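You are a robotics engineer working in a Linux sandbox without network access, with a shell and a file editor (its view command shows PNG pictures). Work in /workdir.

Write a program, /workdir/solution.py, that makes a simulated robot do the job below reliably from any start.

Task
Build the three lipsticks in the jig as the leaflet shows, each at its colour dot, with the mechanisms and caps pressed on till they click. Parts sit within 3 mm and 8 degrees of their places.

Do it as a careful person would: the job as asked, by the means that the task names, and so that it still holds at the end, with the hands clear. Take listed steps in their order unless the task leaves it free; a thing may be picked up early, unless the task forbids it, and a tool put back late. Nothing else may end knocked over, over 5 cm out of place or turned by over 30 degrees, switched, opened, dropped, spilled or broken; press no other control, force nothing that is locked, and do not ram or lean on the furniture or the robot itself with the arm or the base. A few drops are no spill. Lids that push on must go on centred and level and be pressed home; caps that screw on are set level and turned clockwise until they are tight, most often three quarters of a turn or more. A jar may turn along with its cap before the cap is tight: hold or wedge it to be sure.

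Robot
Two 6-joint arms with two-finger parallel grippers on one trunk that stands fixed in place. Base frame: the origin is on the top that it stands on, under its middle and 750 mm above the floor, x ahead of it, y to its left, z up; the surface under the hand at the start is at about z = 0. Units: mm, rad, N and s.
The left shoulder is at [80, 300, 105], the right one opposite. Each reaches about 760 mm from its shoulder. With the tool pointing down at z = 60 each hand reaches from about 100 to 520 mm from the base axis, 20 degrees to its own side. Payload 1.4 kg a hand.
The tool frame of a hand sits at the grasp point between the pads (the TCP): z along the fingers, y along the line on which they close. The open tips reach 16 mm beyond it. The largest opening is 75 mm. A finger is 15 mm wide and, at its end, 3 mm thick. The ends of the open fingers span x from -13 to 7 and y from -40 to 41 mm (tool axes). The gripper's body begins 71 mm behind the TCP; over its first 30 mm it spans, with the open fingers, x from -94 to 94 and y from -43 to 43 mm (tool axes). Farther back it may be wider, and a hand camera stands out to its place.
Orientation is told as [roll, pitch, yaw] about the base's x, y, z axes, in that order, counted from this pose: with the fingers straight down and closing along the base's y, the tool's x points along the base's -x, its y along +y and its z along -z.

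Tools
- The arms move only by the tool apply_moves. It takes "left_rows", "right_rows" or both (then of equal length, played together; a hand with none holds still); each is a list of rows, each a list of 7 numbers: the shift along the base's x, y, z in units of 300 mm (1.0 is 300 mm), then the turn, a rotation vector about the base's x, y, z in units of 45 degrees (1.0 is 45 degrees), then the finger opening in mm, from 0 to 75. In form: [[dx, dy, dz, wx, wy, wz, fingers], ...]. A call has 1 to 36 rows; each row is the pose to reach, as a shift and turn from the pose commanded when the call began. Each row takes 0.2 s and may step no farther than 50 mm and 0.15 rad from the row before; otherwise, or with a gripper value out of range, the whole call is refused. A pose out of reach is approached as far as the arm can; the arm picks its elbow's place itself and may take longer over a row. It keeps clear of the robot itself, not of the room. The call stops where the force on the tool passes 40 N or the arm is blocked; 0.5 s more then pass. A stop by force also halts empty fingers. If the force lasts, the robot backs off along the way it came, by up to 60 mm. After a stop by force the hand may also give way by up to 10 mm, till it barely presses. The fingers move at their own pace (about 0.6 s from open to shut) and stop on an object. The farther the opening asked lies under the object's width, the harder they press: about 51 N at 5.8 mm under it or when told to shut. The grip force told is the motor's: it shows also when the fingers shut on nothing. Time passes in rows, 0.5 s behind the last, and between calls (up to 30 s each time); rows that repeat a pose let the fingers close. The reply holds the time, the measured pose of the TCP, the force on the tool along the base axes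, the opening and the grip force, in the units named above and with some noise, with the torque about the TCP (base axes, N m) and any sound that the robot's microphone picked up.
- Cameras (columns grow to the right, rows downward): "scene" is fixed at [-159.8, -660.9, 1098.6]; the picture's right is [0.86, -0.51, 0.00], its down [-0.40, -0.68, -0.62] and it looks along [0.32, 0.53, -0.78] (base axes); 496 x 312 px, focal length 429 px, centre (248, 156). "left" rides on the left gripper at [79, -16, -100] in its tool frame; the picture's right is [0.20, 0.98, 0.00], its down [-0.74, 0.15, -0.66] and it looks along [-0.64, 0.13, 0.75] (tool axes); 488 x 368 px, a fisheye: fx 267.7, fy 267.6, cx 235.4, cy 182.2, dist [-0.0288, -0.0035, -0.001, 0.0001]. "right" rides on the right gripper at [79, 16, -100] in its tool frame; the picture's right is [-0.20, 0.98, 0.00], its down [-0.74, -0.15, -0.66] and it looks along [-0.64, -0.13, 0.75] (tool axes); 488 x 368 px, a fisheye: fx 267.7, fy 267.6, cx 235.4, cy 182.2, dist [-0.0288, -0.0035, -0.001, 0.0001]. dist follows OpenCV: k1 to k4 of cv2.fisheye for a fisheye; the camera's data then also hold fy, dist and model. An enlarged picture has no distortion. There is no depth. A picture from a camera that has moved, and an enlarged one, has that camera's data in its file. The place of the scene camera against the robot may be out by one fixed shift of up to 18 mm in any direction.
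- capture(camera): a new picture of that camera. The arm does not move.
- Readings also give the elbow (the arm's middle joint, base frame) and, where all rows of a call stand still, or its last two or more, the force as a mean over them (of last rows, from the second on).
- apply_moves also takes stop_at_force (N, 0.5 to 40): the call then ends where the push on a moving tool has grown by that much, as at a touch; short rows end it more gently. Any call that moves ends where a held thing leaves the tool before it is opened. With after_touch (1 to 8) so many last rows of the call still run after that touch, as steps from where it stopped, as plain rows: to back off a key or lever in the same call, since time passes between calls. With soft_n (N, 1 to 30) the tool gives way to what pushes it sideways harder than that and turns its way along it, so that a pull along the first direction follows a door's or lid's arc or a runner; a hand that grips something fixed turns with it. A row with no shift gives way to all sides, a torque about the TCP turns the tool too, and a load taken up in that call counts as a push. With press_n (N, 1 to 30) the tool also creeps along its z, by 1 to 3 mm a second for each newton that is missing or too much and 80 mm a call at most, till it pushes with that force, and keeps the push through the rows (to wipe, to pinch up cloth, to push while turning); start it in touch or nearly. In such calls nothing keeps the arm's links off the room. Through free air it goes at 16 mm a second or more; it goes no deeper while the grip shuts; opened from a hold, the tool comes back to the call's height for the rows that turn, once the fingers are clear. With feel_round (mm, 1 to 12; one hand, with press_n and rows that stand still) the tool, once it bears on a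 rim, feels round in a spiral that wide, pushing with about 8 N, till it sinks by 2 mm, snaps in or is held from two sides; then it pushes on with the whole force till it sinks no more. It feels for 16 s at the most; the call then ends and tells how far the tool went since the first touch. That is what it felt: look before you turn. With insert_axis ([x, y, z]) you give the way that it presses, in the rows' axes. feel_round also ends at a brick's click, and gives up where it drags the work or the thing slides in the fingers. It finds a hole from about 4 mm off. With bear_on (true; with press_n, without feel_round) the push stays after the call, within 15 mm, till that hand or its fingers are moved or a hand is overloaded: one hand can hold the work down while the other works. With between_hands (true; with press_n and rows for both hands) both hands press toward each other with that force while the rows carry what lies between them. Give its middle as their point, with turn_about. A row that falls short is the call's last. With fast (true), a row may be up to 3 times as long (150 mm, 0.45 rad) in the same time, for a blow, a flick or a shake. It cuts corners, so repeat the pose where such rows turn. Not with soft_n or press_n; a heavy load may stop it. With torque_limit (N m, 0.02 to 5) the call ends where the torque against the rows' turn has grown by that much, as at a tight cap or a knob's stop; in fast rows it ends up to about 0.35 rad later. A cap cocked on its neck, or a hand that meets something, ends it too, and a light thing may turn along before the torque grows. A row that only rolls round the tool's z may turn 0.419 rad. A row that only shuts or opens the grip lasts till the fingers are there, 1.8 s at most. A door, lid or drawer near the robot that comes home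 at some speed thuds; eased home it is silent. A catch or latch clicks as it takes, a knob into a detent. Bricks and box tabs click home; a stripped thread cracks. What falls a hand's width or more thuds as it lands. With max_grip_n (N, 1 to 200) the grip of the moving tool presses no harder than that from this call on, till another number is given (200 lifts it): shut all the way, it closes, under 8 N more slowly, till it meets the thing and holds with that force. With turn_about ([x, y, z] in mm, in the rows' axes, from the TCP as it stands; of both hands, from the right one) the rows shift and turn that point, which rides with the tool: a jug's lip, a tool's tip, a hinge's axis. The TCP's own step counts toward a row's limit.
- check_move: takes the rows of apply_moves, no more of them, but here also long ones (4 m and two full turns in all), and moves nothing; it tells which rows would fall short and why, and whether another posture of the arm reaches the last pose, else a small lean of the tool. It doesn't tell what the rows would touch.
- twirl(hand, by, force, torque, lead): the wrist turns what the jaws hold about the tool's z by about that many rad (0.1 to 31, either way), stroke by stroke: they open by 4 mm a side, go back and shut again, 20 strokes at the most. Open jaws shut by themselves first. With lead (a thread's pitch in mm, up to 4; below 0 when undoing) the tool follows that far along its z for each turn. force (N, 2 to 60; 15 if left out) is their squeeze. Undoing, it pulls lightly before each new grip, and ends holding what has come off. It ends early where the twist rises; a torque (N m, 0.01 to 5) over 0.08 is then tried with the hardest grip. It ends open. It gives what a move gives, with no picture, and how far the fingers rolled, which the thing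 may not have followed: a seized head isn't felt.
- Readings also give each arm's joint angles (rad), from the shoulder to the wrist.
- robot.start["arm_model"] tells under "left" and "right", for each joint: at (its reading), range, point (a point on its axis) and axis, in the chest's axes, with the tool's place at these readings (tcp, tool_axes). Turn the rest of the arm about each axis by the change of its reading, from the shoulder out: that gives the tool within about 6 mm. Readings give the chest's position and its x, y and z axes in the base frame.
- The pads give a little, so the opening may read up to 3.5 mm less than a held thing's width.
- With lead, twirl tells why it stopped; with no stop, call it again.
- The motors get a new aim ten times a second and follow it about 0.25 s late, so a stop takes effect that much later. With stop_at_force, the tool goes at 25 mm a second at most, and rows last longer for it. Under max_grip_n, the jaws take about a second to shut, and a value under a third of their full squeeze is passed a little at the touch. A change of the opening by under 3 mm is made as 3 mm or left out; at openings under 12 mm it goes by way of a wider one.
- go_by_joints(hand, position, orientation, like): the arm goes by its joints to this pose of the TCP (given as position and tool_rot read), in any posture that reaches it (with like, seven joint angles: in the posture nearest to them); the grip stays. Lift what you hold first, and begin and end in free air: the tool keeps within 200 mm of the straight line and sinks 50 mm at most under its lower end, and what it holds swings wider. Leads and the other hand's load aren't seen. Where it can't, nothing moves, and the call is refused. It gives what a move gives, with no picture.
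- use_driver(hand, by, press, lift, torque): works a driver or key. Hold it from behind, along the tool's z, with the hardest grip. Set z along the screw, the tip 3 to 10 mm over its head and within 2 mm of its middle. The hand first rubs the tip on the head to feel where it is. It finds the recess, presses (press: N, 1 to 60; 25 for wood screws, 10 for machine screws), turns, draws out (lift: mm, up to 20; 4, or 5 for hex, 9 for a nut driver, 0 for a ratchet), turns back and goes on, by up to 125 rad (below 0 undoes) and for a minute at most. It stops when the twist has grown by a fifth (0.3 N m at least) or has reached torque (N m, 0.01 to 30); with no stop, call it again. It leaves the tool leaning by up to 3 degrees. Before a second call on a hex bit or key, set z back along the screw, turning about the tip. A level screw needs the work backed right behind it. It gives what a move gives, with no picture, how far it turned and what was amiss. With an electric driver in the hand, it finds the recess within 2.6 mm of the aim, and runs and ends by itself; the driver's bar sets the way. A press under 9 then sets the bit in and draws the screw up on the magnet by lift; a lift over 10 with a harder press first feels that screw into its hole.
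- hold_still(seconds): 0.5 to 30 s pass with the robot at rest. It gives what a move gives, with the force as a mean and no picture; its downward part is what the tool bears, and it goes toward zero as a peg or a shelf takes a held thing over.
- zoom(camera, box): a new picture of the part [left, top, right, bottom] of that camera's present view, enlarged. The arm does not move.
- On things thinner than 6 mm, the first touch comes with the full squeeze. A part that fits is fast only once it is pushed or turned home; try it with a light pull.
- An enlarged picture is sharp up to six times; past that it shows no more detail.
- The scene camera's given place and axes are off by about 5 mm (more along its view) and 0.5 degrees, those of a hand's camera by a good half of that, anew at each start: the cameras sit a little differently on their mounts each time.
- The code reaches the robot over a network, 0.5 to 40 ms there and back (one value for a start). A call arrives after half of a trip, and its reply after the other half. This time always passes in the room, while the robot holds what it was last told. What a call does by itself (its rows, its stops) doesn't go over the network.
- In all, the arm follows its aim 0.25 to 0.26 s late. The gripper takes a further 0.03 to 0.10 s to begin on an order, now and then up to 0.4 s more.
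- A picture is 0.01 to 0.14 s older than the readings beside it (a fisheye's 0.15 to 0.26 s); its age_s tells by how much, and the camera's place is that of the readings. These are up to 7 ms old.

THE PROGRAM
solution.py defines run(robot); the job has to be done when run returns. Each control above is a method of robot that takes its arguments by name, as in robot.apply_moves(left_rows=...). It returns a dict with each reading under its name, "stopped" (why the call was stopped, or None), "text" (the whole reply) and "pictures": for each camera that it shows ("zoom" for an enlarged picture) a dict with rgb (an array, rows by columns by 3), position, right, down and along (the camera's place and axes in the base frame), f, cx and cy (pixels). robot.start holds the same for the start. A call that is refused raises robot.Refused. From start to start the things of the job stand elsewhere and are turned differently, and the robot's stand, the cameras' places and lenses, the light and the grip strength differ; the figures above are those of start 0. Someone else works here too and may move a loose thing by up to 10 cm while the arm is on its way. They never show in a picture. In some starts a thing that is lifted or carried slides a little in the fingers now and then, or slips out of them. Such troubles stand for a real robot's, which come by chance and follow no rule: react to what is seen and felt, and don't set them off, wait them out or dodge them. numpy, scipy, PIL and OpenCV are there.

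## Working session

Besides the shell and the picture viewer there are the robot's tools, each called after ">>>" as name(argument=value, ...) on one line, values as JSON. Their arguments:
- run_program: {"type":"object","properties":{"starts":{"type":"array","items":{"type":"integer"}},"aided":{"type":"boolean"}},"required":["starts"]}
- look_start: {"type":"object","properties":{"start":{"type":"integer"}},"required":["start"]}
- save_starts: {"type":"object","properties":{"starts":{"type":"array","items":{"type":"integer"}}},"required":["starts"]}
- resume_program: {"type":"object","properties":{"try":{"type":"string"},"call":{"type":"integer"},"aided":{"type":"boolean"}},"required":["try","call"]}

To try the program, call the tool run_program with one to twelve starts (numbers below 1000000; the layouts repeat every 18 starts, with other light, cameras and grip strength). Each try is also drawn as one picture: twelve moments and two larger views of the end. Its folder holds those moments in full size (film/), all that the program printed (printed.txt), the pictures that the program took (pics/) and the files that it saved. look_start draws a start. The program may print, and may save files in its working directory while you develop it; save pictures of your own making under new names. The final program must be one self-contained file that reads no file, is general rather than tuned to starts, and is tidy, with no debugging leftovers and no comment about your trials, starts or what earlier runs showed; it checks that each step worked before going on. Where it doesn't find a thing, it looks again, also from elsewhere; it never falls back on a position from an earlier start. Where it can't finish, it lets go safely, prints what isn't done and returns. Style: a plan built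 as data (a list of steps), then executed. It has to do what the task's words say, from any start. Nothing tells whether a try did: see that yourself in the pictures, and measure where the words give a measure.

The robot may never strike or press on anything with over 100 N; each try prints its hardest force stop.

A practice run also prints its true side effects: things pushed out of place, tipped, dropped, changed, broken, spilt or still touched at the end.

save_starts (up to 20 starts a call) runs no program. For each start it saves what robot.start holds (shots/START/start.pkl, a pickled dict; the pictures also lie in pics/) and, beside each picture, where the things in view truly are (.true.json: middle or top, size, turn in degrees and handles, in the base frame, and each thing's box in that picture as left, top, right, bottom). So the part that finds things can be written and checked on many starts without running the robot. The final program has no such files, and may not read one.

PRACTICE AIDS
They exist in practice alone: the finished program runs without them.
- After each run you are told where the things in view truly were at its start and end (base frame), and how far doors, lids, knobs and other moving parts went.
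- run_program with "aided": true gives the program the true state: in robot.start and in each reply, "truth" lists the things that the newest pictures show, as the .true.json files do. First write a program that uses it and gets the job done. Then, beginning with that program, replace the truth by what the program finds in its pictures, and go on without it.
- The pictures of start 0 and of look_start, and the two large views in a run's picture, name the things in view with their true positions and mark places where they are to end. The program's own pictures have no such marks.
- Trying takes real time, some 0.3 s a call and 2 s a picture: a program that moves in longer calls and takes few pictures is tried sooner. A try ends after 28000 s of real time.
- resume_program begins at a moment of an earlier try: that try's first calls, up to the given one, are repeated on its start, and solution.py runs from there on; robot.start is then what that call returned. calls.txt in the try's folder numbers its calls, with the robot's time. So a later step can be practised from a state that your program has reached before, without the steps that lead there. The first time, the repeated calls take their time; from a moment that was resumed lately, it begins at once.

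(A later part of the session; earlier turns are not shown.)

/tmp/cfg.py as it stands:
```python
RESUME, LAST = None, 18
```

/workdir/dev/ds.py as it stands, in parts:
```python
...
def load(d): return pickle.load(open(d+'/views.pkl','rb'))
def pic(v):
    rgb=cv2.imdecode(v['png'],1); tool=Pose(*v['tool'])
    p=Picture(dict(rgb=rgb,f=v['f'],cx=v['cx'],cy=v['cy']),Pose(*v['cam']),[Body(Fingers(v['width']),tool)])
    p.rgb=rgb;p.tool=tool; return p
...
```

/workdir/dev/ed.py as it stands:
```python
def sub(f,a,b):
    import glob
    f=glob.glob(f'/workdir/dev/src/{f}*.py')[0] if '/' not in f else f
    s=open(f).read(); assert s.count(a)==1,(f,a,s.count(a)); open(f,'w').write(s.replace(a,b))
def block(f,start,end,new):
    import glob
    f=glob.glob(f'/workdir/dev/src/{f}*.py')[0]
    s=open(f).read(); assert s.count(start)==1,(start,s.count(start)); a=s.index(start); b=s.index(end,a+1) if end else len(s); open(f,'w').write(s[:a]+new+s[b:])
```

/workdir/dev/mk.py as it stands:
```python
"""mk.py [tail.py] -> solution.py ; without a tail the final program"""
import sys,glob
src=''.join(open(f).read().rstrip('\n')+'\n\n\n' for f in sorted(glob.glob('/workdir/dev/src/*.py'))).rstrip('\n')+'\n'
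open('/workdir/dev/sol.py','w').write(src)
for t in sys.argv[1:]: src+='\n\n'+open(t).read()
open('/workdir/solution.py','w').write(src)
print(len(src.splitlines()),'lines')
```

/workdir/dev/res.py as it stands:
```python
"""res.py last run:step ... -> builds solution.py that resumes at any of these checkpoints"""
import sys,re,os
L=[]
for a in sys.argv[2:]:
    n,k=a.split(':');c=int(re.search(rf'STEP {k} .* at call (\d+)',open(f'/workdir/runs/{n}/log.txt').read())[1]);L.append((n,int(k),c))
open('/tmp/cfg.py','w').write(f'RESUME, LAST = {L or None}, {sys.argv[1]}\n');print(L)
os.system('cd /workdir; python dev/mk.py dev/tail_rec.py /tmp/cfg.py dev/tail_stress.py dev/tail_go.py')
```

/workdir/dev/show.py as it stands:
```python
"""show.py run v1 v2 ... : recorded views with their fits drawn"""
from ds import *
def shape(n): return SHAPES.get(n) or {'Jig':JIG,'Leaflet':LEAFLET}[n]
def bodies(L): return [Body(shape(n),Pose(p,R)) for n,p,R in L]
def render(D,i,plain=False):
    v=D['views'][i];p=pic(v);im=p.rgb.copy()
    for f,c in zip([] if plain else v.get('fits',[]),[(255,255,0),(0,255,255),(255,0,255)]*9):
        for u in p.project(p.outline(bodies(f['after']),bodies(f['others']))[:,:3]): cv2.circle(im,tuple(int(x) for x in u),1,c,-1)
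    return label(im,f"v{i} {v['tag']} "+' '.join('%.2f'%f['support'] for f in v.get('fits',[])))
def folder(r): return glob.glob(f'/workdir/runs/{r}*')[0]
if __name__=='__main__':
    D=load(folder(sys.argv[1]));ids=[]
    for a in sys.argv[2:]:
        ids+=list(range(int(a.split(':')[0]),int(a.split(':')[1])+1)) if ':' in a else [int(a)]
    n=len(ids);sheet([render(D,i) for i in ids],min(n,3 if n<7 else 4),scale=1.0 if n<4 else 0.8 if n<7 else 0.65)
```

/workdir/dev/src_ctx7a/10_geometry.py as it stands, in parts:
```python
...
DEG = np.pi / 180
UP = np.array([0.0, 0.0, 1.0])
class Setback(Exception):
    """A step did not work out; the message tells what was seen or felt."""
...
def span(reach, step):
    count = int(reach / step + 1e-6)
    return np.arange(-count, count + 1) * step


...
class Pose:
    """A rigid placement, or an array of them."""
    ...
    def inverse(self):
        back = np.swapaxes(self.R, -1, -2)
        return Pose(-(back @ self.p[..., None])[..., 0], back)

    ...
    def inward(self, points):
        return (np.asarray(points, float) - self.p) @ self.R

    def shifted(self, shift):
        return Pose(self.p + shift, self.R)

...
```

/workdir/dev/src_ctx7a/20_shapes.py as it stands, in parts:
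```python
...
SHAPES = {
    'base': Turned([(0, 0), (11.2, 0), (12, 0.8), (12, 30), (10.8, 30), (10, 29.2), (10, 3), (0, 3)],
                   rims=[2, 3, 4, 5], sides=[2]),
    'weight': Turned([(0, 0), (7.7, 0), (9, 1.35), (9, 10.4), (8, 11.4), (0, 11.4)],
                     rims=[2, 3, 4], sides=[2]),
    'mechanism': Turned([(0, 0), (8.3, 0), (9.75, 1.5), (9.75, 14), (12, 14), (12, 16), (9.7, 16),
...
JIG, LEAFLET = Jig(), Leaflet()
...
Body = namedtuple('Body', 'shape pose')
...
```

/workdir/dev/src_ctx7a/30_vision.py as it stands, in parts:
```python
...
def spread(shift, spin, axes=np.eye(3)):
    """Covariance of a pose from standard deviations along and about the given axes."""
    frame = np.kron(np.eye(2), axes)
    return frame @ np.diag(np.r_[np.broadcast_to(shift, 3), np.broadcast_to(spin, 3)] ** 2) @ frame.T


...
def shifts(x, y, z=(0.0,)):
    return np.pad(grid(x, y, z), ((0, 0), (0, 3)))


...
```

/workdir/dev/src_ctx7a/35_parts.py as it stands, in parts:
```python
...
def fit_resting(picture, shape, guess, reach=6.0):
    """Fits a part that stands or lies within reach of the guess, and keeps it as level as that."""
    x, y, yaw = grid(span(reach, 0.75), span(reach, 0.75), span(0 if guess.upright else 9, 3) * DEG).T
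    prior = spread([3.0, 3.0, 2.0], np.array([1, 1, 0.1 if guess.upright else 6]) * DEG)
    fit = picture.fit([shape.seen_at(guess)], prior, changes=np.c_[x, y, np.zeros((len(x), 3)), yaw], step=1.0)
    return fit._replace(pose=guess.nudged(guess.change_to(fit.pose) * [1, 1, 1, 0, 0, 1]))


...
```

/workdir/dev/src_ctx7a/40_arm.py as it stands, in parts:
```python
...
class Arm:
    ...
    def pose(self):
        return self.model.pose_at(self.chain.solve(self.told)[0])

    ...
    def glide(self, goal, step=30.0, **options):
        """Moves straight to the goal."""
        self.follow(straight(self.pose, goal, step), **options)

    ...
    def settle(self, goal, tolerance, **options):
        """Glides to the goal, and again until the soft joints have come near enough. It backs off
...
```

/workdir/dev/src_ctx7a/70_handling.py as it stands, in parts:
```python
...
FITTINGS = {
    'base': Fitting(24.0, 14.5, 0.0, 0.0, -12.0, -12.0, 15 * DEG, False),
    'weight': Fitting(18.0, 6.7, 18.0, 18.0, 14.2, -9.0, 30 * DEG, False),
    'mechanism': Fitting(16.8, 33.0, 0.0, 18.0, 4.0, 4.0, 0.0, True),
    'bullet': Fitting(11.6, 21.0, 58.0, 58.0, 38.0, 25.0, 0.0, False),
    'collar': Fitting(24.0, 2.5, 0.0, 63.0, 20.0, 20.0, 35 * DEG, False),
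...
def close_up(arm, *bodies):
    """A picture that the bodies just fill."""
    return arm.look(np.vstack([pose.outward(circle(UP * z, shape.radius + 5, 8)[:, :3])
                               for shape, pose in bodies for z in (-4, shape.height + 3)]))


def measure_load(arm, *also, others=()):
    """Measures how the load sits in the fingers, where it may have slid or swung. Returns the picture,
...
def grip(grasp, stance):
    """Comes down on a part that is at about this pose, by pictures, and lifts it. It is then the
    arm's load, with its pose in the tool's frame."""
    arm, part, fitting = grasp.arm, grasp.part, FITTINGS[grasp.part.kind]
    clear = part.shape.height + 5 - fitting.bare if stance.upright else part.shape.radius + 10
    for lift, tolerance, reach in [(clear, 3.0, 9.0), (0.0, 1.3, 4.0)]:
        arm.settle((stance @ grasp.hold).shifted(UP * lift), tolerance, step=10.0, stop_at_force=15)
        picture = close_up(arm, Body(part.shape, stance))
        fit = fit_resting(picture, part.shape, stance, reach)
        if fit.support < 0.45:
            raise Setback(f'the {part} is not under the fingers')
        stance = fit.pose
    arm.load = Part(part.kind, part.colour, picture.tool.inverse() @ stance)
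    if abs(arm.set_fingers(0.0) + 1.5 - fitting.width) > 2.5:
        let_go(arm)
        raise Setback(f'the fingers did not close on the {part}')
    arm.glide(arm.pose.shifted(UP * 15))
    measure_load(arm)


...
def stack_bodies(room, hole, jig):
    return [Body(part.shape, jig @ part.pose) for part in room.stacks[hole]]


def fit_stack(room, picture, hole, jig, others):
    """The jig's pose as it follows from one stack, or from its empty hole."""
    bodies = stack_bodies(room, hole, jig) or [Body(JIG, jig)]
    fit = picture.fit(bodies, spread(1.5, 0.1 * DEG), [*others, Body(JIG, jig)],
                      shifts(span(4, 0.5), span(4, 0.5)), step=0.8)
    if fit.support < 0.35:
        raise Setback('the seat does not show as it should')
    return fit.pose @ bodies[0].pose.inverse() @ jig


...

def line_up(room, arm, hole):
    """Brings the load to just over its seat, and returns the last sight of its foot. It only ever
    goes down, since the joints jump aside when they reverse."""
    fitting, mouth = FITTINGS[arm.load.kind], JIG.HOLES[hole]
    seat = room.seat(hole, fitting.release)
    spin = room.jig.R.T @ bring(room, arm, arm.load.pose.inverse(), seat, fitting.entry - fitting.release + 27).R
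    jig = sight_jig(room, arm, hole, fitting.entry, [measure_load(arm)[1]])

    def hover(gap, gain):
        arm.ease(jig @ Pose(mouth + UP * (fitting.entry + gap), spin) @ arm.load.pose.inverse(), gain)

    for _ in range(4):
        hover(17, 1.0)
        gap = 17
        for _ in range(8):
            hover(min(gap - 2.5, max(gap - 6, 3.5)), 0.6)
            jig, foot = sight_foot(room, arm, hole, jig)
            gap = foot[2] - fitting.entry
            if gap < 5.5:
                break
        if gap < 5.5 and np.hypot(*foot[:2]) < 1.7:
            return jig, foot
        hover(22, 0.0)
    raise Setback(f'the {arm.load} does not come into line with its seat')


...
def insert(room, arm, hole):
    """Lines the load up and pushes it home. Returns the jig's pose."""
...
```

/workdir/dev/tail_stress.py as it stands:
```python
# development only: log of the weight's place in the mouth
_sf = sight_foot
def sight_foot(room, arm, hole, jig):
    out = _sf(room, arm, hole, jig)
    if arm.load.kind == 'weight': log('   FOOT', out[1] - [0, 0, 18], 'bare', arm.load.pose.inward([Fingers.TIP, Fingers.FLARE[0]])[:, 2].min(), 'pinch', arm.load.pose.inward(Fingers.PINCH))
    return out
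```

```bash
cd /workdir; awk '/^STEP 11 /,/^STEP 12 /' runs/040_start6/log.txt | grep -vE "^  #" | cut -c1-200 | head -30; grep -h "grip " runs/040_*/log.txt | python -c "
import sys,re,numpy as np
M=np.array([[float(x) for x in re.search(r'moved \[(.*?)\]',l)[1].split()] for l in sys.stdin if 'moved' in l])
d=np.linalg.norm(M[:,:2],axis=1);print(len(d),np.percentile(d,[50,90,97,99,100]),np.percentile(abs(M[:,2]),[50,90,97,99,100]))"
```

```text
STEP 11 Step(kind='bullet', colour='purple', dot='teal') at call 577
  PICK purple bullet [412.  83.  -4.] right tilt 15 swing 3 cost 1.9 call 578
  SETBACK the purple bullet is not where it was seen call 581
  PICK purple bullet [434.  89.  -1.] right tilt 20 swing 4 cost 2.3 call 583
    v190 grip bullet sup 0.81 n 116 px/mm 9.5 moved [-8.95 -1.73  2.04] [-1.21  0.62 -0.  ] sd [0.09 0.09 0.18]
    v191 grip bullet sup 0.41 n 116 px/mm 9.3 moved [-6.26  1.64  2.86] [ 0.36 -0.68  0.  ] sd [0.14 0.14 0.2 ]
  SETBACK the purple bullet is not under the fingers call 592
  PICK purple bullet [414.  84.  -3.] right tilt 20 swing 23 cost 2.2 call 599
    v194 grip bullet sup 0.77 n 115 px/mm 9.2 moved [-1.8  -1.6   1.76] [-1.9   0.62 -0.  ] sd [0.07 0.13 0.2 ]
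    v195 grip bullet sup 0.74 n 116 px/mm 9.0 moved [-3.13  0.93 -0.02] [-2.24  0.73  0.  ] sd [0.06 0.12 0.15]
    v196 measure_load bullet sup 0.74 n 79 px/mm 9.0 moved [0.02 0.24 0.64] [-1.17  1.73  0.  ] sd [0.07 0.13 0.17]
    v196 measure_load bullet sup 0.76 n 76 px/mm 9.0 moved [0.02 0.25 0.61] [-1.2   1.82 -0.  ] sd [0.07 0.13 0.17]
  SETBACK the purple bullet is still not in its place call 613
    v197 measure_load bullet sup 0.78 n 76 px/mm 9.0 moved [-0.01 -0.1  -0.04] [ 0.58  0.72 -0.01] sd [0.12 0.07 0.15]
    v197 measure_load bullet sup 0.76 n 79 px/mm 9.0 moved [-0.05 -0.12  0.  ] [ 0.65  0.68 -0.01] sd [0.12 0.07 0.15]
    v198 sight_jig Jig sup 0.61 n 1234 px/mm 1.6 moved [ 0.26 -0.48  0.23] [-0.25  0.21 -0.2 ] sd [0.13 0.15 0.2 ]
    v199 measure_load bullet sup 0.67 n 76 px/mm 6.3 moved [-0.07 -0.18  0.23] [0.71 0.06 0.  ] sd [0.15 0.09 0.19]
    v199 measure_load bullet sup 0.67 n 77 px/mm 6.3 moved [ 0.16 -0.03 -0.03] [ 0.71  0.33 -0.  ] sd [0.15 0.09 0.19]
    v199 fit_stack base sup 0.75 n 183 px/mm 5.0 moved [ 0.02  1.05 -0.89] [ 0.01 -0.13  0.  ] sd [0.13 0.09 0.15]
    v200 measure_load bullet sup 0.65 n 76 px/mm 6.7 moved [-0.11 -0.25 -0.1 ] [-0.34  1.24 -0.02] sd [0.13 0.08 0.17]
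    v200 measure_load bullet sup 0.64 n 78 px/mm 6.6 moved [ 0.12 -0.07 -0.25] [ 0.14  0.98 -0.01] sd [0.14 0.08 0.17]
    v200 fit_stack base sup 0.76 n 154 px/mm 5.4 moved [-0.6  -0.14 -0.84] [-0.   -0.08  0.  ] sd [0.12 0.08 0.15]
    v201 fit_stack base sup 0.70 n 304 px/mm 5.2 moved [ 0.75 -0.08  1.3 ] [ 0.08 -0.08  0.  ] sd [0.09 0.06 0.16]
    v201 find_on_stack bullet sup 0.64 n 39 px/mm 5.6 moved [0.51 0.13 0.  ] [-0.29  0.39 -0.  ] sd [0.37 0.24 0.34]
  SETBACK the purple bullet is still not in its place call 631
STEP 12 Step(kind='collar', colour='', dot='red') at call 631
218 [0.62631837 1.43088022 2.18024154 3.27085303 9.11566783] [0.46   1.763  2.4647 3.3649 7.68  ]
```

```bash
cd /workdir; cat dev/far.py; cat > /tmp/q.py <<'EOF'
import sys,re
sys.path.insert(0,'/workdir/dev')
from ds import *
D=load('/workdir/runs/040_start6')
text=open('/workdir/runs/040_start6/texts.txt').read()
blocks={int(b.split()[0]):b for b in re.split(r'^#(?=\d+ )',text,flags=re.M)[1:]}
for i in range(186,198):
    v=D['views'][i];c=v['call']
    k=max(n for n in blocks if n<c and 'joint angles' in blocks[n])
    q=eval(re.search(v['side']+r'_joint angles: (\[.*\])',blocks[k])[1])
    print(i,c,v['side'],np.array(v['q']),np.array(q)[[0,1,3,4,5,6]],np.array(v['tool'][0]))
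EOF
python /tmp/q.py
```

```text
from ds import *
rows=[]
for d in sorted(sum((glob.glob(f'/workdir/runs/{r}_*') for r in ('029','030','032','040')),[])):
    V=load(d)['views']
    for i,v in enumerate(V[:-1]):
        a=[f for f in v['fits'] if f['who'] in('pick','grip')]; b=[f for f in V[i+1]['fits'] if f['who'] in('pick','grip')]
        if a and b and v['q'][2]<1.05:
            p0,p1,p2=a[0]['before'][0][1],a[0]['after'][0][1],b[0]['after'][0][1]
            foot=np.array([60,300 if v['side']=='left' else -300]); u=unit(p2[:2]-foot); R=np.array([[u[0],u[1],0],[-u[1],u[0],0],[0,0,1]])
            rows.append((v['q'][2],f"{d[-11:]} {v['tag'][:9]:9} {v['side'][0]} r {np.linalg.norm(p2[:2]-foot):.0f} elb {V[i-1]['q'][2]:.2f} {v['q'][2]:.2f} {V[i+1]['q'][2]:.2f} d1 {(R@(p1-p0)).round(1)} d2 {(R@(p2-p1)).round(1)}"))
for r in sorted(rows)[:22]: print(r[1])
186 571 right [0.83 0.09 1.72 1.07 1.52 0.03] [0.83 0.09 1.71 1.07 1.52 0.03] [277.76 -73.53 119.57]
187 577 right [0.83 0.09 1.65 1.13 1.53 0.03] [0.83 0.1  1.65 1.13 1.52 0.03] [277.59 -73.32 134.83]
188 581 right [0.84 0.96 0.52 1.32 1.52 0.04] [0.84 0.97 0.51 1.32 1.52 0.04] [407.59  77.55  88.7 ]
189 586 right [0.82 0.93 0.6  1.18 1.51 0.02] [0.82 0.94 0.59 1.19 1.51 0.02] [428.39  85.52  83.46]
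190 589 right [0.82 0.87 0.82 1.02 1.51 0.02] [0.82 0.88 0.81 1.03 1.51 0.02] [427.88  83.27  57.17]
191 592 right [0.83 0.82 0.99 0.9  1.51 0.03] [0.83 0.82 0.98 0.91 1.51 0.03] [420.14  80.68  39.  ]
192 597 left [ 0.51  0.25  1.32  1.22  1.57 -0.03] [ 0.51  0.25  1.32  1.22  1.57 -0.03] [382.9  120.08 181.03]
193 603 right [ 0.83  0.82  0.81  1.11  1.39 -0.3 ] [ 0.83  0.82  0.8   1.11  1.4  -0.3 ] [410.26  78.44  84.27]
194 605 right [ 0.81  0.85  0.86  1.03  1.39 -0.32] [ 0.82  0.85  0.85  1.04  1.4  -0.32] [420.71  80.69  60.14]
195 610 right [ 0.82  0.84  0.96  0.94  1.39 -0.31] [ 0.82  0.84  0.95  0.95  1.4  -0.31] [419.27  79.4   36.91]
196 613 right [ 0.81  0.83  0.91  0.99  1.4  -0.31] [ 0.81  0.84  0.9   1.    1.4  -0.31] [420.24  78.08  51.67]
197 618 right [ 0.67 -0.25  1.96  0.99  1.55  0.05] [ 0.67 -0.25  1.96  0.99  1.55  0.05] [ 274.22 -141.37  140.29]
```

```bash
cd /workdir/dev; cat > /tmp/e.py <<'EOF'
import sys; sys.path.insert(0,'/workdir/dev')
from ed import *
block('70','def fit_stack(','def line_up(','''def fit_stack(room, picture, hole, jig, others, covered=False):
    """The jig's pose as it follows from one stack, or from its empty hole. A stack that is mostly
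    covered is easily mistaken, and so is sought only close to where it should be."""
    bodies = stack_bodies(room, hole, jig) or [Body(JIG, jig)]
    doubt, changes = (0.7, shifts(*[span(1, 0.5)] * 3)) if covered else (1.5, shifts(*[span(4, 0.5)] * 2))
    fit = picture.fit(bodies, spread(doubt, 0.1 * DEG), [*others, Body(JIG, jig)], changes, 0.6 if covered else 0.8)
    if fit.support < 0.35:
        raise Setback('the seat does not show as it should')
    return fit.pose @ bodies[0].pose.inverse() @ jig


def sight_foot(room, arm, hole, jig, covered=False):
    """From one picture of the load and its seat: the jig's pose, and where the load's foot is from
    the middle of the hole's mouth, in the jig's axes."""
    below = Pose(JIG.HOLES[hole] + UP * (FITTINGS[arm.load.kind].entry - 15))
    picture, held = measure_load(arm, Body(SHAPES['collar'], jig @ below), others=stack_bodies(room, hole, jig))
    jig = fit_stack(room, picture, hole, jig, [held], covered)
    return jig, jig.inward(held.pose.p) - JIG.HOLES[hole]


''')
sub('70','''    for _ in range(8):
        jig, foot = sight_foot(room, arm, hole, jig)
        if foot[2] > highest + 1.3 or (np.hypot(*foot[:2]) < 0.7 and lowest < foot[2] < highest):
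            break
        arm.glide(arm.pose.shifted(0.7 * jig.R @ (UP * (lowest + highest) / 2 - foot)))
''','''    lowest = min(lowest, highest - 2.0)
    foot = sight_foot(room, arm, hole, jig, covered=True)[1]
    for _ in range(4):
        if foot[2] > highest + 1.3 or (np.hypot(*foot[:2]) < 0.8 and lowest < foot[2] < highest):
            break
        arm.glide(arm.pose.shifted(0.7 * jig.R @ np.clip(UP * (lowest + highest) / 2 - foot, -1.5, 1.5)))
        foot = sight_foot(room, arm, hole, jig, covered=True)[1]
''')
sub('70','''    for lift, tolerance, reach in [(clear, 3.0, 9.0), (0.0, 1.3, 4.0)]:
        arm.settle((stance @ grasp.hold).shifted(UP * lift), tolerance, step=10.0, stop_at_force=15)
        picture = close_up(arm, Body(part.shape, stance))
        fit = fit_resting(picture, part.shape, stance, reach)
        if fit.support < 0.45:
            raise Setback(f'the {part} is not under the fingers')
        stance = fit.pose
''','''    for lift, tolerance, reach in [(clear, 3.0, 9.0), (0.0, 1.3, 7.0)]:
        for _ in range(3):
            arm.settle((stance @ grasp.hold).shifted(UP * lift), tolerance, step=10.0, stop_at_force=15)
            picture = close_up(arm, Body(part.shape, stance))
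            fit = fit_resting(picture, part.shape, stance, reach)
            if fit.support < 0.45:
                raise Setback(f'the {part} is not under the fingers')
            miss, stance = np.linalg.norm((fit.pose.p - stance.p)[:2]), fit.pose
            if miss < tolerance + 1.7:
                break
''')
EOF
python /tmp/e.py; sed -i 's/^def sight_foot(room, arm, hole, jig):/def sight_foot(room, arm, hole, jig, **k):/; s/out = _sf(room, arm, hole, jig)/out = _sf(room, arm, hole, jig, **k)/' tail_stress.py; python mk.py
cat > gripchk.py <<'EOF'
from ds import *
from show import bodies
n=0
for d in sorted(sum((glob.glob(f'/workdir/runs/{r}_*') for r in sys.argv[1:]),[])):
    V=load(d)['views']
    for i,v in enumerate(V[1:],1):
        a=[f for f in V[i-1]['fits'] if f['who']=='grip']; b=[f for f in v['fits'] if f['who']=='grip']
        if a and b:
            B=bodies(b[0]['before'])[0];p=pic(v);n+=1
            f4,f7=(fit_resting(p,B.shape,B.pose,r) for r in (4.,7.))
            if np.linalg.norm(f4.pose.p-f7.pose.p)>0.7: print(d[-8:],v['tag'],i,f4.pose.p-B.pose.p,round(f4.support,2),f7.pose.p-B.pose.p,round(f7.support,2))
print(n)
EOF
export OMP_NUM_THREADS=1 OPENBLAS_NUM_THREADS=1; python gripchk.py 040 032
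```

```text
1739 lines
0_start6 11 bullet 191 [-6.26  1.64  2.86] 0.41 [-6.64  1.22 -0.15] 0.77
163
```

```bash
cd /workdir; python dev/res.py 18
```

```text
1871 lines
[]
```

>>> run_program(starts=[200,203,206,207,208,209,210,211,212,213,214,215])

```text
start 200: the program ran to its end; ended at 865 s after 775 calls; force stops 0; side effects: none; picture: runs/041_start200/film.png
truly, at the start (base frame, mm): red lipstick base middle [197.0, 145.0, 19.0], turned -78.0 degrees; steel weight middle [253.0, -254.0, 10.0], turned -81.0 degrees; pink dummy bullet middle [419.0, -45.0, 20.0], turned 131.0 degrees; gold collar middle [256.0, 157.0, 9.0], turned -78.0 degrees; black lipstick base middle [209.0, 90.0, 19.0], turned -78.0 degrees; steel weight middle [261.0, -309.0, 10.0], turned -81.0 degrees; gold collar middle [312.0, -245.0, 9.0], turned -81.0 degrees; teal lipstick base middle [186.0, 200.0, 19.0], turned -78.0 degrees; steel weight middle [269.0, -364.0, 10.0], turned -81.0 degrees; purple dummy bullet middle [334.0, -102.0, 20.0], turned 76.0 degrees; gold collar middle [329.0, -355.0, 9.0], turned -81.0 degrees; silver mechanism middle [371.0, -236.0, 31.0], turned -81.0 degrees; red lipstick cap middle [326.0, 115.0, 24.0], turned -78.0 degrees; silver mechanism middle [380.0, -291.0, 31.0], turned -81.0 degrees; black lipstick cap middle [303.0, 224.0, 24.0], turned -78.0 degrees; silver mechanism middle [388.0, -346.0, 31.0], turned -81.0 degrees
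truly, at the end (base frame, mm): red lipstick base middle [279.0, -4.0, 23.0], turned -82.0 degrees; pink dummy bullet middle [279.0, -4.0, 65.0], turned 152.0 degrees; gold collar middle [279.0, -136.0, 45.0], turned -100.0 degrees; black lipstick base middle [279.0, -70.0, 23.0], turned -85.0 degrees; teal lipstick base middle [279.0, -136.0, 23.0], turned -57.0 degrees; red lipstick cap middle [279.0, -4.0, 69.0], turned -97.0 degrees; black lipstick cap middle [279.0, -70.0, 69.0], turned -137.0 degrees; silver mechanism middle [279.0, -136.0, 51.0], turned -34.0 degrees; teal lipstick cap middle [279.0, -136.0, 69.0], turned -107.0 degrees; blue nest middle [260.0, -496.0, 21.0], turned -90.0 degrees; yellow die spring middle [384.0, -494.0, 39.0], turned -90.0 degrees; brass thumb nut middle [322.0, -494.0, 17.0], turned -90.0 degrees; blue parts tray middle [320.0, -300.0, 6.0], turned -81.0 degrees; yellow die spring middle [384.0, -552.0, 39.0], turned -90.0 degrees; brass thumb nut middle [322.0, -552.0, 17.0], turned -90.0 degrees

start 203: the program ran to its end; ended at 873 s after 720 calls; force stops 0; side effects: none; picture: runs/041_start203/film.png
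truly, at the start (base frame, mm): red lipstick base middle [301.0, 190.0, 19.0], turned -105.0 degrees; steel weight middle [279.0, -287.0, 10.0], turned -92.0 degrees; pink dummy bullet middle [200.0, -169.0, 20.0], turned -4.0 degrees; gold collar middle [359.0, 174.0, 9.0], turned -105.0 degrees; black lipstick base middle [286.0, 136.0, 19.0], turned -105.0 degrees; steel weight middle [277.0, -343.0, 10.0], turned -92.0 degrees; red dummy bullet middle [441.0, -134.0, 20.0], turned -32.0 degrees; gold collar middle [339.0, -289.0, 9.0], turned -92.0 degrees; teal lipstick base middle [316.0, 244.0, 19.0], turned -105.0 degrees; steel weight middle [275.0, -399.0, 10.0], turned -92.0 degrees; purple dummy bullet middle [110.0, 159.0, 20.0], turned -78.0 degrees; gold collar middle [335.0, -401.0, 9.0], turned -92.0 degrees; silver mechanism middle [399.0, -291.0, 31.0], turned -92.0 degrees; red lipstick cap middle [402.0, 104.0, 24.0], turned -105.0 degrees; silver mechanism middle [397.0, -347.0, 31.0], turned -92.0 degrees; black lipstick cap middle [431.0, 212.0, 24.0], turned -105.0 degrees
truly, at the end (base frame, mm): red lipstick base middle [279.0, -4.0, 23.0], turned -136.0 degrees; gold collar middle [279.0, -135.0, 45.0], turned -143.0 degrees; black lipstick base middle [279.0, -70.0, 23.0], turned -121.0 degrees; teal lipstick base middle [279.0, -136.0, 23.0], turned -157.0 degrees; red lipstick cap middle [279.0, -4.0, 69.0], turned -125.0 degrees; black lipstick cap middle [279.0, -70.0, 69.0], turned -155.0 degrees; silver mechanism middle [279.0, -136.0, 51.0], turned -31.0 degrees; teal lipstick cap middle [279.0, -136.0, 69.0], turned -145.0 degrees; blue nest middle [260.0, -496.0, 21.0], turned -90.0 degrees; yellow die spring middle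 [384.0, -494.0, 39.0], turned -90.0 degrees; brass thumb nut middle [322.0, -494.0, 17.0], turned -90.0 degrees; blue parts tray middle [337.0, -345.0, 6.0], turned -92.0 degrees; yellow die spring middle [384.0, -552.0, 39.0], turned -90.0 degrees; brass thumb nut middle [322.0, -552.0, 17.0], turned -90.0 degrees

start 206: the program ran to its end; ended at 842 s after 718 calls; force stops 0; side effects: none; picture: runs/041_start206/film.png
truly, at the start (base frame, mm): red lipstick base middle [248.0, 276.0, 19.0], turned -98.0 degrees; steel weight middle [227.0, -134.0, 10.0], turned -119.0 degrees; pink dummy bullet middle [335.0, -56.0, 20.0], turned -161.0 degrees; gold collar middle [307.0, 267.0, 9.0], turned -98.0 degrees; black lipstick base middle [240.0, 221.0, 19.0], turned -98.0 degrees; steel weight middle [199.0, -183.0, 10.0], turned -119.0 degrees; red dummy bullet middle [449.0, 214.0, 20.0], turned 26.0 degrees; gold collar middle [279.0, -163.0, 9.0], turned -119.0 degrees; teal lipstick base middle [256.0, 331.0, 19.0], turned -98.0 degrees; steel weight middle [172.0, -232.0, 10.0], turned -119.0 degrees; purple dummy bullet middle [483.0, 244.0, 20.0], turned -71.0 degrees; gold collar middle [225.0, -261.0, 9.0], turned -119.0 degrees; silver mechanism middle [331.0, -192.0, 31.0], turned -119.0 degrees; red lipstick cap middle [359.0, 204.0, 24.0], turned -98.0 degrees; silver mechanism middle [304.0, -241.0, 31.0], turned -119.0 degrees; black lipstick cap middle [374.0, 314.0, 24.0], turned -98.0 degrees
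truly, at the end (base frame, mm): red lipstick base middle [279.0, 96.0, 23.0], turned -115.0 degrees; gold collar middle [279.0, 96.0, 45.0], turned -118.0 degrees; black lipstick base middle [279.0, 30.0, 23.0], turned -141.0 degrees; red dummy bullet middle [279.0, 29.0, 65.0], turned -1.0 degrees; teal lipstick base middle [279.0, -36.0, 23.0], turned -177.0 degrees; purple dummy bullet middle [279.0, -36.0, 65.0], turned -119.0 degrees; gold collar middle [279.0, -36.0, 45.0], turned -108.0 degrees; silver mechanism middle [279.0, -36.0, 51.0], turned -88.0 degrees; red lipstick cap middle [279.0, 96.0, 69.0], turned -128.0 degrees; black lipstick cap middle [279.0, 30.0, 69.0], turned -138.0 degrees; teal lipstick cap middle [279.0, -36.0, 69.0], turned -148.0 degrees; blue nest middle [260.0, -396.0, 21.0], turned -90.0 degrees; yellow die spring middle [384.0, -394.0, 39.0], turned -90.0 degrees; brass thumb nut middle [322.0, -394.0, 17.0], turned -90.0 degrees; yellow die spring middle [384.0, -452.0, 39.0], turned -90.0 degrees; brass thumb nut middle [322.0, -452.0, 17.0], turned -90.0 degrees

start 207: the program ran to its end; ended at 966 s after 816 calls; force stops 0; side effects: none; picture: runs/041_start207/film.png
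truly, at the start (base frame, mm): red lipstick base middle [275.0, 259.0, 19.0], turned -81.0 degrees; steel weight middle [238.0, -144.0, 10.0], turned -103.0 degrees; pink dummy bullet middle [183.0, 29.0, 20.0], turned 133.0 degrees; gold collar middle [334.0, 269.0, 9.0], turned -81.0 degrees; black lipstick base middle [284.0, 204.0, 19.0], turned -81.0 degrees; steel weight middle [225.0, -199.0, 10.0], turned -103.0 degrees; red dummy bullet middle [346.0, 117.0, 20.0], turned 168.0 degrees; gold collar middle [296.0, -158.0, 9.0], turned -103.0 degrees; teal lipstick base middle [266.0, 315.0, 19.0], turned -81.0 degrees; steel weight middle [213.0, -253.0, 10.0], turned -103.0 degrees; purple dummy bullet middle [171.0, 271.0, 20.0], turned -41.0 degrees; gold collar middle [271.0, -267.0, 9.0], turned -103.0 degrees; silver mechanism middle [355.0, -171.0, 31.0], turned -103.0 degrees; red lipstick cap middle [402.0, 224.0, 24.0], turned -81.0 degrees; silver mechanism middle [342.0, -226.0, 31.0], turned -103.0 degrees; black lipstick cap middle [384.0, 334.0, 24.0], turned -81.0 degrees
truly, at the end (base frame, mm): red lipstick base middle [279.0, 95.0, 23.0], turned -108.0 degrees; gold collar middle [279.0, 95.0, 45.0], turned -101.0 degrees; black lipstick base middle [279.0, 30.0, 23.0], turned -110.0 degrees; red dummy bullet middle [279.0, 30.0, 65.0], turned 151.0 degrees; gold collar middle [279.0, -36.0, 45.0], turned -75.0 degrees; teal lipstick base middle [279.0, -37.0, 23.0], turned -132.0 degrees; silver mechanism middle [279.0, -37.0, 51.0], turned -74.0 degrees; red lipstick cap middle [279.0, 95.0, 69.0], turned -119.0 degrees; black lipstick cap middle [279.0, 30.0, 69.0], turned -128.0 degrees; teal lipstick cap middle [279.0, -37.0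, 69.0], turned -138.0 degrees; blue nest middle [260.0, -396.0, 21.0], turned -90.0 degrees; yellow die spring middle [384.0, -394.0, 39.0], turned -90.0 degrees; brass thumb nut middle [322.0, -394.0, 17.0], turned -90.0 degrees; yellow die spring middle [384.0, -452.0, 39.0], turned -90.0 degrees; brass thumb nut middle [322.0, -452.0, 17.0], turned -90.0 degrees; wooden peg board middle [320.0, -452.0, 14.0], turned -90.0 degrees

start 208: the program ran to its end; ended at 841 s after 733 calls; force stops 0; side effects: none; picture: runs/041_start208/film.png
truly, at the start (base frame, mm): red lipstick base middle [257.0, 295.0, 19.0], turned -95.0 degrees; steel weight middle [268.0, -165.0, 10.0], turned -84.0 degrees; pink dummy bullet middle [156.0, -33.0, 20.0], turned -94.0 degrees; gold collar middle [317.0, 289.0, 9.0], turned -95.0 degrees; black lipstick base middle [252.0, 239.0, 19.0], turned -95.0 degrees; steel weight middle [274.0, -221.0, 10.0], turned -84.0 degrees; red dummy bullet middle [97.0, 150.0, 20.0], turned -36.0 degrees; gold collar middle [328.0, -159.0, 9.0], turned -84.0 degrees; teal lipstick base middle [262.0, 351.0, 19.0], turned -95.0 degrees; steel weight middle [279.0, -277.0, 10.0], turned -84.0 degrees; purple dummy bullet middle [177.0, 92.0, 20.0], turned -12.0 degrees; gold collar middle [339.0, -271.0, 9.0], turned -84.0 degrees; silver mechanism middle [388.0, -153.0, 31.0], turned -84.0 degrees; red lipstick cap middle [371.0, 228.0, 24.0], turned -95.0 degrees; silver mechanism middle [393.0, -209.0, 31.0], turned -84.0 degrees; black lipstick cap middle [382.0, 339.0, 24.0], turned -95.0 degrees
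truly, at the end (base frame, mm): red lipstick base middle [279.0, 96.0, 23.0], turned -144.0 degrees; gold collar middle [280.0, 96.0, 45.0], turned -126.0 degrees; black lipstick base middle [279.0, 30.0, 23.0], turned -116.0 degrees; gold collar middle [279.0, -37.0, 45.0], turned -54.0 degrees; teal lipstick base middle [279.0, -37.0, 23.0], turned -166.0 degrees; silver mechanism middle [279.0, -37.0, 51.0], turned -54.0 degrees; red lipstick cap middle [279.0, 96.0, 69.0], turned -125.0 degrees; black lipstick cap middle [279.0, 30.0, 69.0], turned -136.0 degrees; teal lipstick cap middle [279.0, -37.0, 69.0], turned -156.0 degrees; blue nest middle [260.0, -396.0, 21.0], turned -90.0 degrees; yellow die spring middle [384.0, -394.0, 39.0], turned -90.0 degrees; brass thumb nut middle [322.0, -394.0, 17.0], turned -90.0 degrees; yellow die spring middle [384.0, -452.0, 39.0], turned -90.0 degrees; brass thumb nut middle [322.0, -452.0, 17.0], turned -90.0 degrees; red nest middle [260.0, -508.0, 21.0], turned -90.0 degrees; bronze bush middle [322.0, -510.0, 24.0], turned -90.0 degrees

start 209: the program ran to its end; ended at 986 s after 777 calls; force stops 0; side effects: none; picture: runs/041_start209/film.png
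truly, at the start (base frame, mm): red lipstick base middle [332.0, 192.0, 19.0], turned -104.0 degrees; steel weight middle [213.0, -287.0, 10.0], turned -68.0 degrees; pink dummy bullet middle [379.0, 6.0, 20.0], turned -94.0 degrees; gold collar middle [391.0, 177.0, 9.0], turned -104.0 degrees; black lipstick base middle [319.0, 137.0, 19.0], turned -104.0 degrees; steel weight middle [234.0, -339.0, 10.0], turned -68.0 degrees; red dummy bullet middle [226.0, 207.0, 20.0], turned -3.0 degrees; gold collar middle [269.0, -264.0, 9.0], turned -68.0 degrees; teal lipstick base middle [346.0, 246.0, 19.0], turned -104.0 degrees; steel weight middle [256.0, -391.0, 10.0], turned -68.0 degrees; purple dummy bullet middle [191.0, -32.0, 20.0], turned -12.0 degrees; gold collar middle [311.0, -368.0, 9.0], turned -68.0 degrees; silver mechanism middle [324.0, -241.0, 31.0], turned -68.0 degrees; red lipstick cap middle [436.0, 109.0, 24.0], turned -104.0 degrees; silver mechanism middle [345.0, -293.0, 31.0], turned -68.0 degrees; black lipstick cap middle [462.0, 217.0, 24.0], turned -104.0 degrees
truly, at the end (base frame, mm): red lipstick base middle [279.0, -4.0, 23.0], turned -134.0 degrees; pink dummy bullet middle [279.0, -4.0, 65.0], turned -143.0 degrees; gold collar middle [279.0, -136.0, 45.0], turned -142.0 degrees; black lipstick base middle [279.0, -70.0, 23.0], turned -137.0 degrees; red dummy bullet middle [279.0, -70.0, 65.0], turned -8.0 degrees; teal lipstick base middle [279.0, -136.0, 23.0], turned -159.0 degrees; red lipstick cap middle [279.0, -4.0, 69.0], turned -124.0 degrees; black lipstick cap middle [279.0, -70.0, 69.0], turned -143.0 degrees; silver mechanism middle [279.0, -136.0, 51.0], turned -20.0 degrees; teal lipstick cap middle [279.0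, -136.0, 69.0], turned -142.0 degrees; blue nest middle [260.0, -496.0, 21.0], turned -90.0 degrees; yellow die spring middle [384.0, -494.0, 39.0], turned -90.0 degrees; brass thumb nut middle [322.0, -494.0, 17.0], turned -90.0 degrees; blue parts tray middle [290.0, -316.0, 6.0], turned -68.0 degrees; yellow die spring middle [384.0, -552.0, 39.0], turned -90.0 degrees; brass thumb nut middle [322.0, -552.0, 17.0], turned -90.0 degrees

start 210: the program ran to its end; ended at 817 s after 792 calls; force stops 0; side effects: none; picture: runs/041_start210/film.png
truly, at the start (base frame, mm): red lipstick base middle [155.0, 540.0, 19.0], turned -121.0 degrees; gold collar middle [206.0, 509.0, 9.0], turned -121.0 degrees; black lipstick base middle [126.0, 492.0, 19.0], turned -121.0 degrees; red dummy bullet middle [406.0, 396.0, 20.0], turned 135.0 degrees; teal lipstick base middle [183.0, 588.0, 19.0], turned -121.0 degrees; purple dummy bullet middle [337.0, 204.0, 20.0], turned 75.0 degrees; silver mechanism middle [302.0, 32.0, 31.0], turned -112.0 degrees; red lipstick cap middle [229.0, 430.0, 24.0], turned -121.0 degrees; silver mechanism middle [281.0, -20.0, 31.0], turned -112.0 degrees; black lipstick cap middle [286.0, 526.0, 24.0], turned -121.0 degrees; silver mechanism middle [260.0, -72.0, 31.0], turned -112.0 degrees; teal lipstick cap middle [257.0, 478.0, 24.0], turned -121.0 degrees; yellow die spring middle [384.0, -252.0, 39.0], turned -90.0 degrees; bronze bush middle [382.0, -310.0, 24.0], turned -90.0 degrees; bronze bush middle [322.0, -310.0, 24.0], turned -90.0 degrees; bullet rack middle [390.0, 230.0, 7.0], turned -90.0 degrees
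truly, at the end (base frame, mm): gold collar middle [280.0, 296.0, 45.0], turned 179.0 degrees; red dummy bullet middle [280.0, 230.0, 65.0], turned 87.0 degrees; teal lipstick base middle [279.0, 164.0, 23.0], turned 147.0 degrees; purple dummy bullet middle [279.0, 163.0, 65.0], turned 43.0 degrees; gold collar middle [279.0, 163.0, 45.0], turned -72.0 degrees; silver mechanism middle [280.0, 296.0, 51.0], turned -71.0 degrees; red lipstick cap middle [280.0, 296.0, 69.0], turned -170.0 degrees; black lipstick cap middle [279.0, 230.0, 69.0], turned -171.0 degrees; silver mechanism middle [279.0, 164.0, 51.0], turned -80.0 degrees; teal lipstick cap middle [279.0, 164.0, 69.0], turned 169.0 degrees; red nest middle [260.0, -308.0, 21.0], turned -90.0 degrees; bronze bush middle [322.0, -310.0, 24.0], turned -90.0 degrees; yellow die spring middle [384.0, -252.0, 39.0], turned -90.0 degrees; bronze bush middle [382.0, -310.0, 24.0], turned -90.0 degrees; brass thumb nut middle [322.0, -252.0, 17.0], turned -90.0 degrees; white shell tray middle [206.0, 509.0, 6.0], turned -121.0 degrees

start 211: the program ran to its end; ended at 957 s after 825 calls; force stops 0; side effects: none; picture: runs/041_start211/film.png
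truly, at the start (base frame, mm): red lipstick base middle [156.0, 40.0, 19.0], turned -66.0 degrees; steel weight middle [265.0, -358.0, 10.0], turned -90.0 degrees; pink dummy bullet middle [338.0, -213.0, 20.0], turned 34.0 degrees; gold collar middle [211.0, 65.0, 9.0], turned -66.0 degrees; black lipstick base middle [179.0, -11.0, 19.0], turned -66.0 degrees; steel weight middle [264.0, -414.0, 10.0], turned -90.0 degrees; red dummy bullet middle [194.0, -293.0, 20.0], turned 146.0 degrees; gold collar middle [325.0, -358.0, 9.0], turned -90.0 degrees; teal lipstick base middle [133.0, 91.0, 19.0], turned -66.0 degrees; steel weight middle [264.0, -470.0, 10.0], turned -90.0 degrees; gold collar middle [324.0, -470.0, 9.0], turned -90.0 degrees; silver mechanism middle [385.0, -359.0, 31.0], turned -90.0 degrees; red lipstick cap middle [289.0, 38.0, 24.0], turned -66.0 degrees; silver mechanism middle [384.0, -415.0, 31.0], turned -90.0 degrees; black lipstick cap middle [243.0, 140.0, 24.0], turned -66.0 degrees; silver mechanism middle [384.0, -471.0, 31.0], turned -90.0 degrees
truly, at the end (base frame, mm): red lipstick base middle [279.0, -103.0, 23.0], turned -98.0 degrees; gold collar middle [280.0, -236.0, 45.0], turned -105.0 degrees; black lipstick base middle [280.0, -170.0, 23.0], turned -108.0 degrees; gold collar middle [279.0, -103.0, 45.0], turned -38.0 degrees; teal lipstick base middle [279.0, -236.0, 23.0], turned -115.0 degrees; gold collar middle [280.0, -170.0, 45.0], turned -41.0 degrees; red lipstick cap middle [279.0, -103.0, 69.0], turned -65.0 degrees; black lipstick cap middle [280.0, -170.0, 69.0], turned -105.0 degrees; silver mechanism middle [279.0, -236.0, 51.0], turned -40.0 degrees; teal lipstick cap middle [279.0, -236.0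, 69.0], turned -105.0 degrees; blue parts tray middle [324.0, -414.0, 6.0], turned -90.0 degrees
[2 base] the teal base is not where it was seen

start 212: the program ran to its end; ended at 863 s after 733 calls; force stops 0; side effects: none; picture: runs/041_start212/film.png
truly, at the start (base frame, mm): red lipstick base middle [254.0, 275.0, 19.0], turned -94.0 degrees; steel weight middle [226.0, -142.0, 10.0], turned -88.0 degrees; pink dummy bullet middle [398.0, 145.0, 20.0], turned -149.0 degrees; gold collar middle [314.0, 271.0, 9.0], turned -94.0 degrees; black lipstick base middle [250.0, 219.0, 19.0], turned -94.0 degrees; steel weight middle [229.0, -198.0, 10.0], turned -88.0 degrees; red dummy bullet middle [156.0, -186.0, 20.0], turned -56.0 degrees; gold collar middle [286.0, -139.0, 9.0], turned -88.0 degrees; teal lipstick base middle [258.0, 331.0, 19.0], turned -94.0 degrees; steel weight middle [231.0, -254.0, 10.0], turned -88.0 degrees; purple dummy bullet middle [53.0, 144.0, 20.0], turned 138.0 degrees; gold collar middle [291.0, -251.0, 9.0], turned -88.0 degrees; silver mechanism middle [346.0, -137.0, 31.0], turned -88.0 degrees; red lipstick cap middle [369.0, 210.0, 24.0], turned -94.0 degrees; silver mechanism middle [349.0, -193.0, 31.0], turned -88.0 degrees; black lipstick cap middle [378.0, 322.0, 24.0], turned -94.0 degrees
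truly, at the end (base frame, mm): red lipstick base middle [229.0, 96.0, 23.0], turned -155.0 degrees; pink dummy bullet middle [229.0, 96.0, 65.0], turned -179.0 degrees; gold collar middle [229.0, 95.0, 45.0], turned -146.0 degrees; black lipstick base middle [229.0, 30.0, 23.0], turned -127.0 degrees; gold collar middle [229.0, -36.0, 45.0], turned -70.0 degrees; teal lipstick base middle [229.0, -36.0, 23.0], turned -173.0 degrees; silver mechanism middle [229.0, -36.0, 51.0], turned -56.0 degrees; red lipstick cap middle [229.0, 96.0, 69.0], turned -135.0 degrees; black lipstick cap middle [229.0, 30.0, 69.0], turned -156.0 degrees; teal lipstick cap middle [229.0, -36.0, 69.0], turned -140.0 degrees; yellow die spring middle [334.0, -394.0, 39.0], turned -90.0 degrees; wooden peg board middle [270.0, -452.0, 14.0], turned -90.0 degrees; white shell tray middle [314.0, 271.0, 6.0], turned -94.0 degrees

start 213: the program ran to its end; ended at 869 s after 758 calls; force stops 0; side effects: none; picture: runs/041_start213/film.png
truly, at the start (base frame, mm): red lipstick base middle [205.0, 180.0, 19.0], turned -78.0 degrees; steel weight middle [204.0, -277.0, 10.0], turned -85.0 degrees; pink dummy bullet middle [340.0, -75.0, 20.0], turned -171.0 degrees; gold collar middle [264.0, 192.0, 9.0], turned -78.0 degrees; black lipstick base middle [217.0, 125.0, 19.0], turned -78.0 degrees; steel weight middle [209.0, -332.0, 10.0], turned -85.0 degrees; red dummy bullet middle [405.0, -259.0, 20.0], turned -169.0 degrees; gold collar middle [264.0, -272.0, 9.0], turned -85.0 degrees; teal lipstick base middle [194.0, 235.0, 19.0], turned -78.0 degrees; steel weight middle [213.0, -388.0, 10.0], turned -85.0 degrees; purple dummy bullet middle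 [479.0, -425.0, 20.0], turned -111.0 degrees; gold collar middle [273.0, -383.0, 9.0], turned -85.0 degrees; silver mechanism middle [324.0, -267.0, 31.0], turned -85.0 degrees; red lipstick cap middle [334.0, 150.0, 24.0], turned -78.0 degrees; silver mechanism middle [328.0, -322.0, 31.0], turned -85.0 degrees; black lipstick cap middle [311.0, 260.0, 24.0], turned -78.0 degrees
truly, at the end (base frame, mm): red lipstick base middle [279.0, -4.0, 23.0], turned -58.0 degrees; gold collar middle [279.0, -136.0, 45.0], turned -108.0 degrees; black lipstick base middle [279.0, -70.0, 23.0], turned -87.0 degrees; teal lipstick base middle [279.0, -136.0, 23.0], turned -156.0 degrees; red lipstick cap middle [279.0, -4.0, 69.0], turned -98.0 degrees; black lipstick cap middle [279.0, -70.0, 69.0], turned -138.0 degrees; silver mechanism middle [279.0, -136.0, 51.0], turned -27.0 degrees; teal lipstick cap middle [279.0, -136.0, 69.0], turned -117.0 degrees; blue nest middle [260.0, -496.0, 21.0], turned -90.0 degrees; yellow die spring middle [384.0, -494.0, 39.0], turned -90.0 degrees; blue parts tray middle [269.0, -327.0, 6.0], turned -85.0 degrees; brass thumb nut middle [322.0, -494.0, 17.0], turned -90.0 degrees; yellow die spring middle [384.0, -552.0, 39.0], turned -90.0 degrees; brass thumb nut middle [322.0, -552.0, 17.0], turned -90.0 degrees

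start 214: the program ran to its end; ended at 905 s after 1223 calls; force stops 0; side effects: none; picture: runs/041_start214/film.png
truly, at the start (base frame, mm): red lipstick base middle [156.0, 475.0, 19.0], turned -79.0 degrees; steel weight middle [309.0, 36.0, 10.0], turned -97.0 degrees; pink dummy bullet middle [79.0, 3.0, 20.0], turned 38.0 degrees; gold collar middle [215.0, 486.0, 9.0], turned -79.0 degrees; black lipstick base middle [167.0, 420.0, 19.0], turned -79.0 degrees; steel weight middle [302.0, -19.0, 10.0], turned -97.0 degrees; red dummy bullet middle [457.0, 411.0, 20.0], turned -111.0 degrees; gold collar middle [368.0, 28.0, 9.0], turned -97.0 degrees; teal lipstick base middle [146.0, 530.0, 19.0], turned -79.0 degrees; steel weight middle [294.0, -75.0, 10.0], turned -97.0 degrees; purple dummy bullet middle [133.0, 268.0, 20.0], turned 77.0 degrees; gold collar middle [354.0, -83.0, 9.0], turned -97.0 degrees; silver mechanism middle [428.0, 21.0, 31.0], turned -97.0 degrees; red lipstick cap middle [285.0, 442.0, 24.0], turned -79.0 degrees; silver mechanism middle [421.0, -35.0, 31.0], turned -97.0 degrees; black lipstick cap middle [264.0, 552.0, 24.0], turned -79.0 degrees
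truly, at the end (base frame, mm): red lipstick base middle [279.0, 296.0, 23.0], turned -147.0 degrees; gold collar middle [280.0, 296.0, 45.0], turned -141.0 degrees; black lipstick base middle [279.0, 230.0, 23.0], turned 176.0 degrees; teal lipstick base middle [279.0, 164.0, 23.0], turned -174.0 degrees; gold collar middle [280.0, 163.0, 45.0], turned -77.0 degrees; silver mechanism middle [279.0, 296.0, 51.0], turned -42.0 degrees; red lipstick cap middle [279.0, 296.0, 69.0], turned -99.0 degrees; black lipstick cap middle [279.0, 230.0, 69.0], turned -150.0 degrees; silver mechanism middle [279.0, 164.0, 51.0], turned -78.0 degrees; teal lipstick cap middle [279.0, 164.0, 69.0], turned -149.0 degrees; yellow die spring middle [384.0, -252.0, 39.0], turned -90.0 degrees; white shell tray middle [215.0, 486.0, 6.0], turned -79.0 degrees; wooden peg board middle [320.0, -252.0, 14.0], turned -90.0 degrees; punch block middle [400.0, -490.0, 17.0], turned -90.0 degrees
[0 base] the red base does not go home

start 215: the program ran to its end; ended at 1031 s after 775 calls; force stops 0; side effects: none; picture: runs/041_start215/film.png
truly, at the start (base frame, mm): red lipstick base middle [217.0, 225.0, 19.0], turned -103.0 degrees; steel weight middle [251.0, -254.0, 10.0], turned -88.0 degrees; pink dummy bullet middle [501.0, -350.0, 20.0], turned 36.0 degrees; gold collar middle [275.0, 212.0, 9.0], turned -103.0 degrees; black lipstick base middle [204.0, 171.0, 19.0], turned -103.0 degrees; steel weight middle [253.0, -310.0, 10.0], turned -88.0 degrees; gold collar middle [311.0, -252.0, 9.0], turned -88.0 degrees; teal lipstick base middle [229.0, 280.0, 19.0], turned -103.0 degrees; steel weight middle [255.0, -366.0, 10.0], turned -88.0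 degrees; gold collar middle [315.0, -364.0, 9.0], turned -88.0 degrees; silver mechanism middle [371.0, -250.0, 31.0], turned -88.0 degrees; red lipstick cap middle [321.0, 144.0, 24.0], turned -103.0 degrees; silver mechanism middle [373.0, -306.0, 31.0], turned -88.0 degrees; black lipstick cap middle [346.0, 253.0, 24.0], turned -103.0 degrees; silver mechanism middle [375.0, -362.0, 31.0], turned -88.0 degrees; teal lipstick cap middle [334.0, 198.0, 24.0], turned -103.0 degrees
truly, at the end (base frame, mm): gold collar middle [280.0, -5.0, 45.0], turned -153.0 degrees; teal lipstick base middle [279.0, -136.0, 23.0], turned 170.0 degrees; gold collar middle [279.0, -136.0, 45.0], turned -59.0 degrees; red lipstick cap middle [279.0, -4.0, 69.0], turned -123.0 degrees; black lipstick cap middle [279.0, -70.0, 69.0], turned -153.0 degrees; silver mechanism middle [279.0, -136.0, 51.0], turned -38.0 degrees; teal lipstick cap middle [279.0, -137.0, 69.0], turned -143.0 degrees; blue nest middle [260.0, -496.0, 21.0], turned -90.0 degrees; yellow die spring middle [384.0, -494.0, 39.0], turned -90.0 degrees; brass thumb nut middle [322.0, -494.0, 17.0], turned -90.0 degrees; blue parts tray middle [313.0, -308.0, 6.0], turned -88.0 degrees; yellow die spring middle [384.0, -552.0, 39.0], turned -90.0 degrees; brass thumb nut middle [322.0, -552.0, 17.0], turned -90.0 degrees
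[10 bullet] the red bullet does not go home
```

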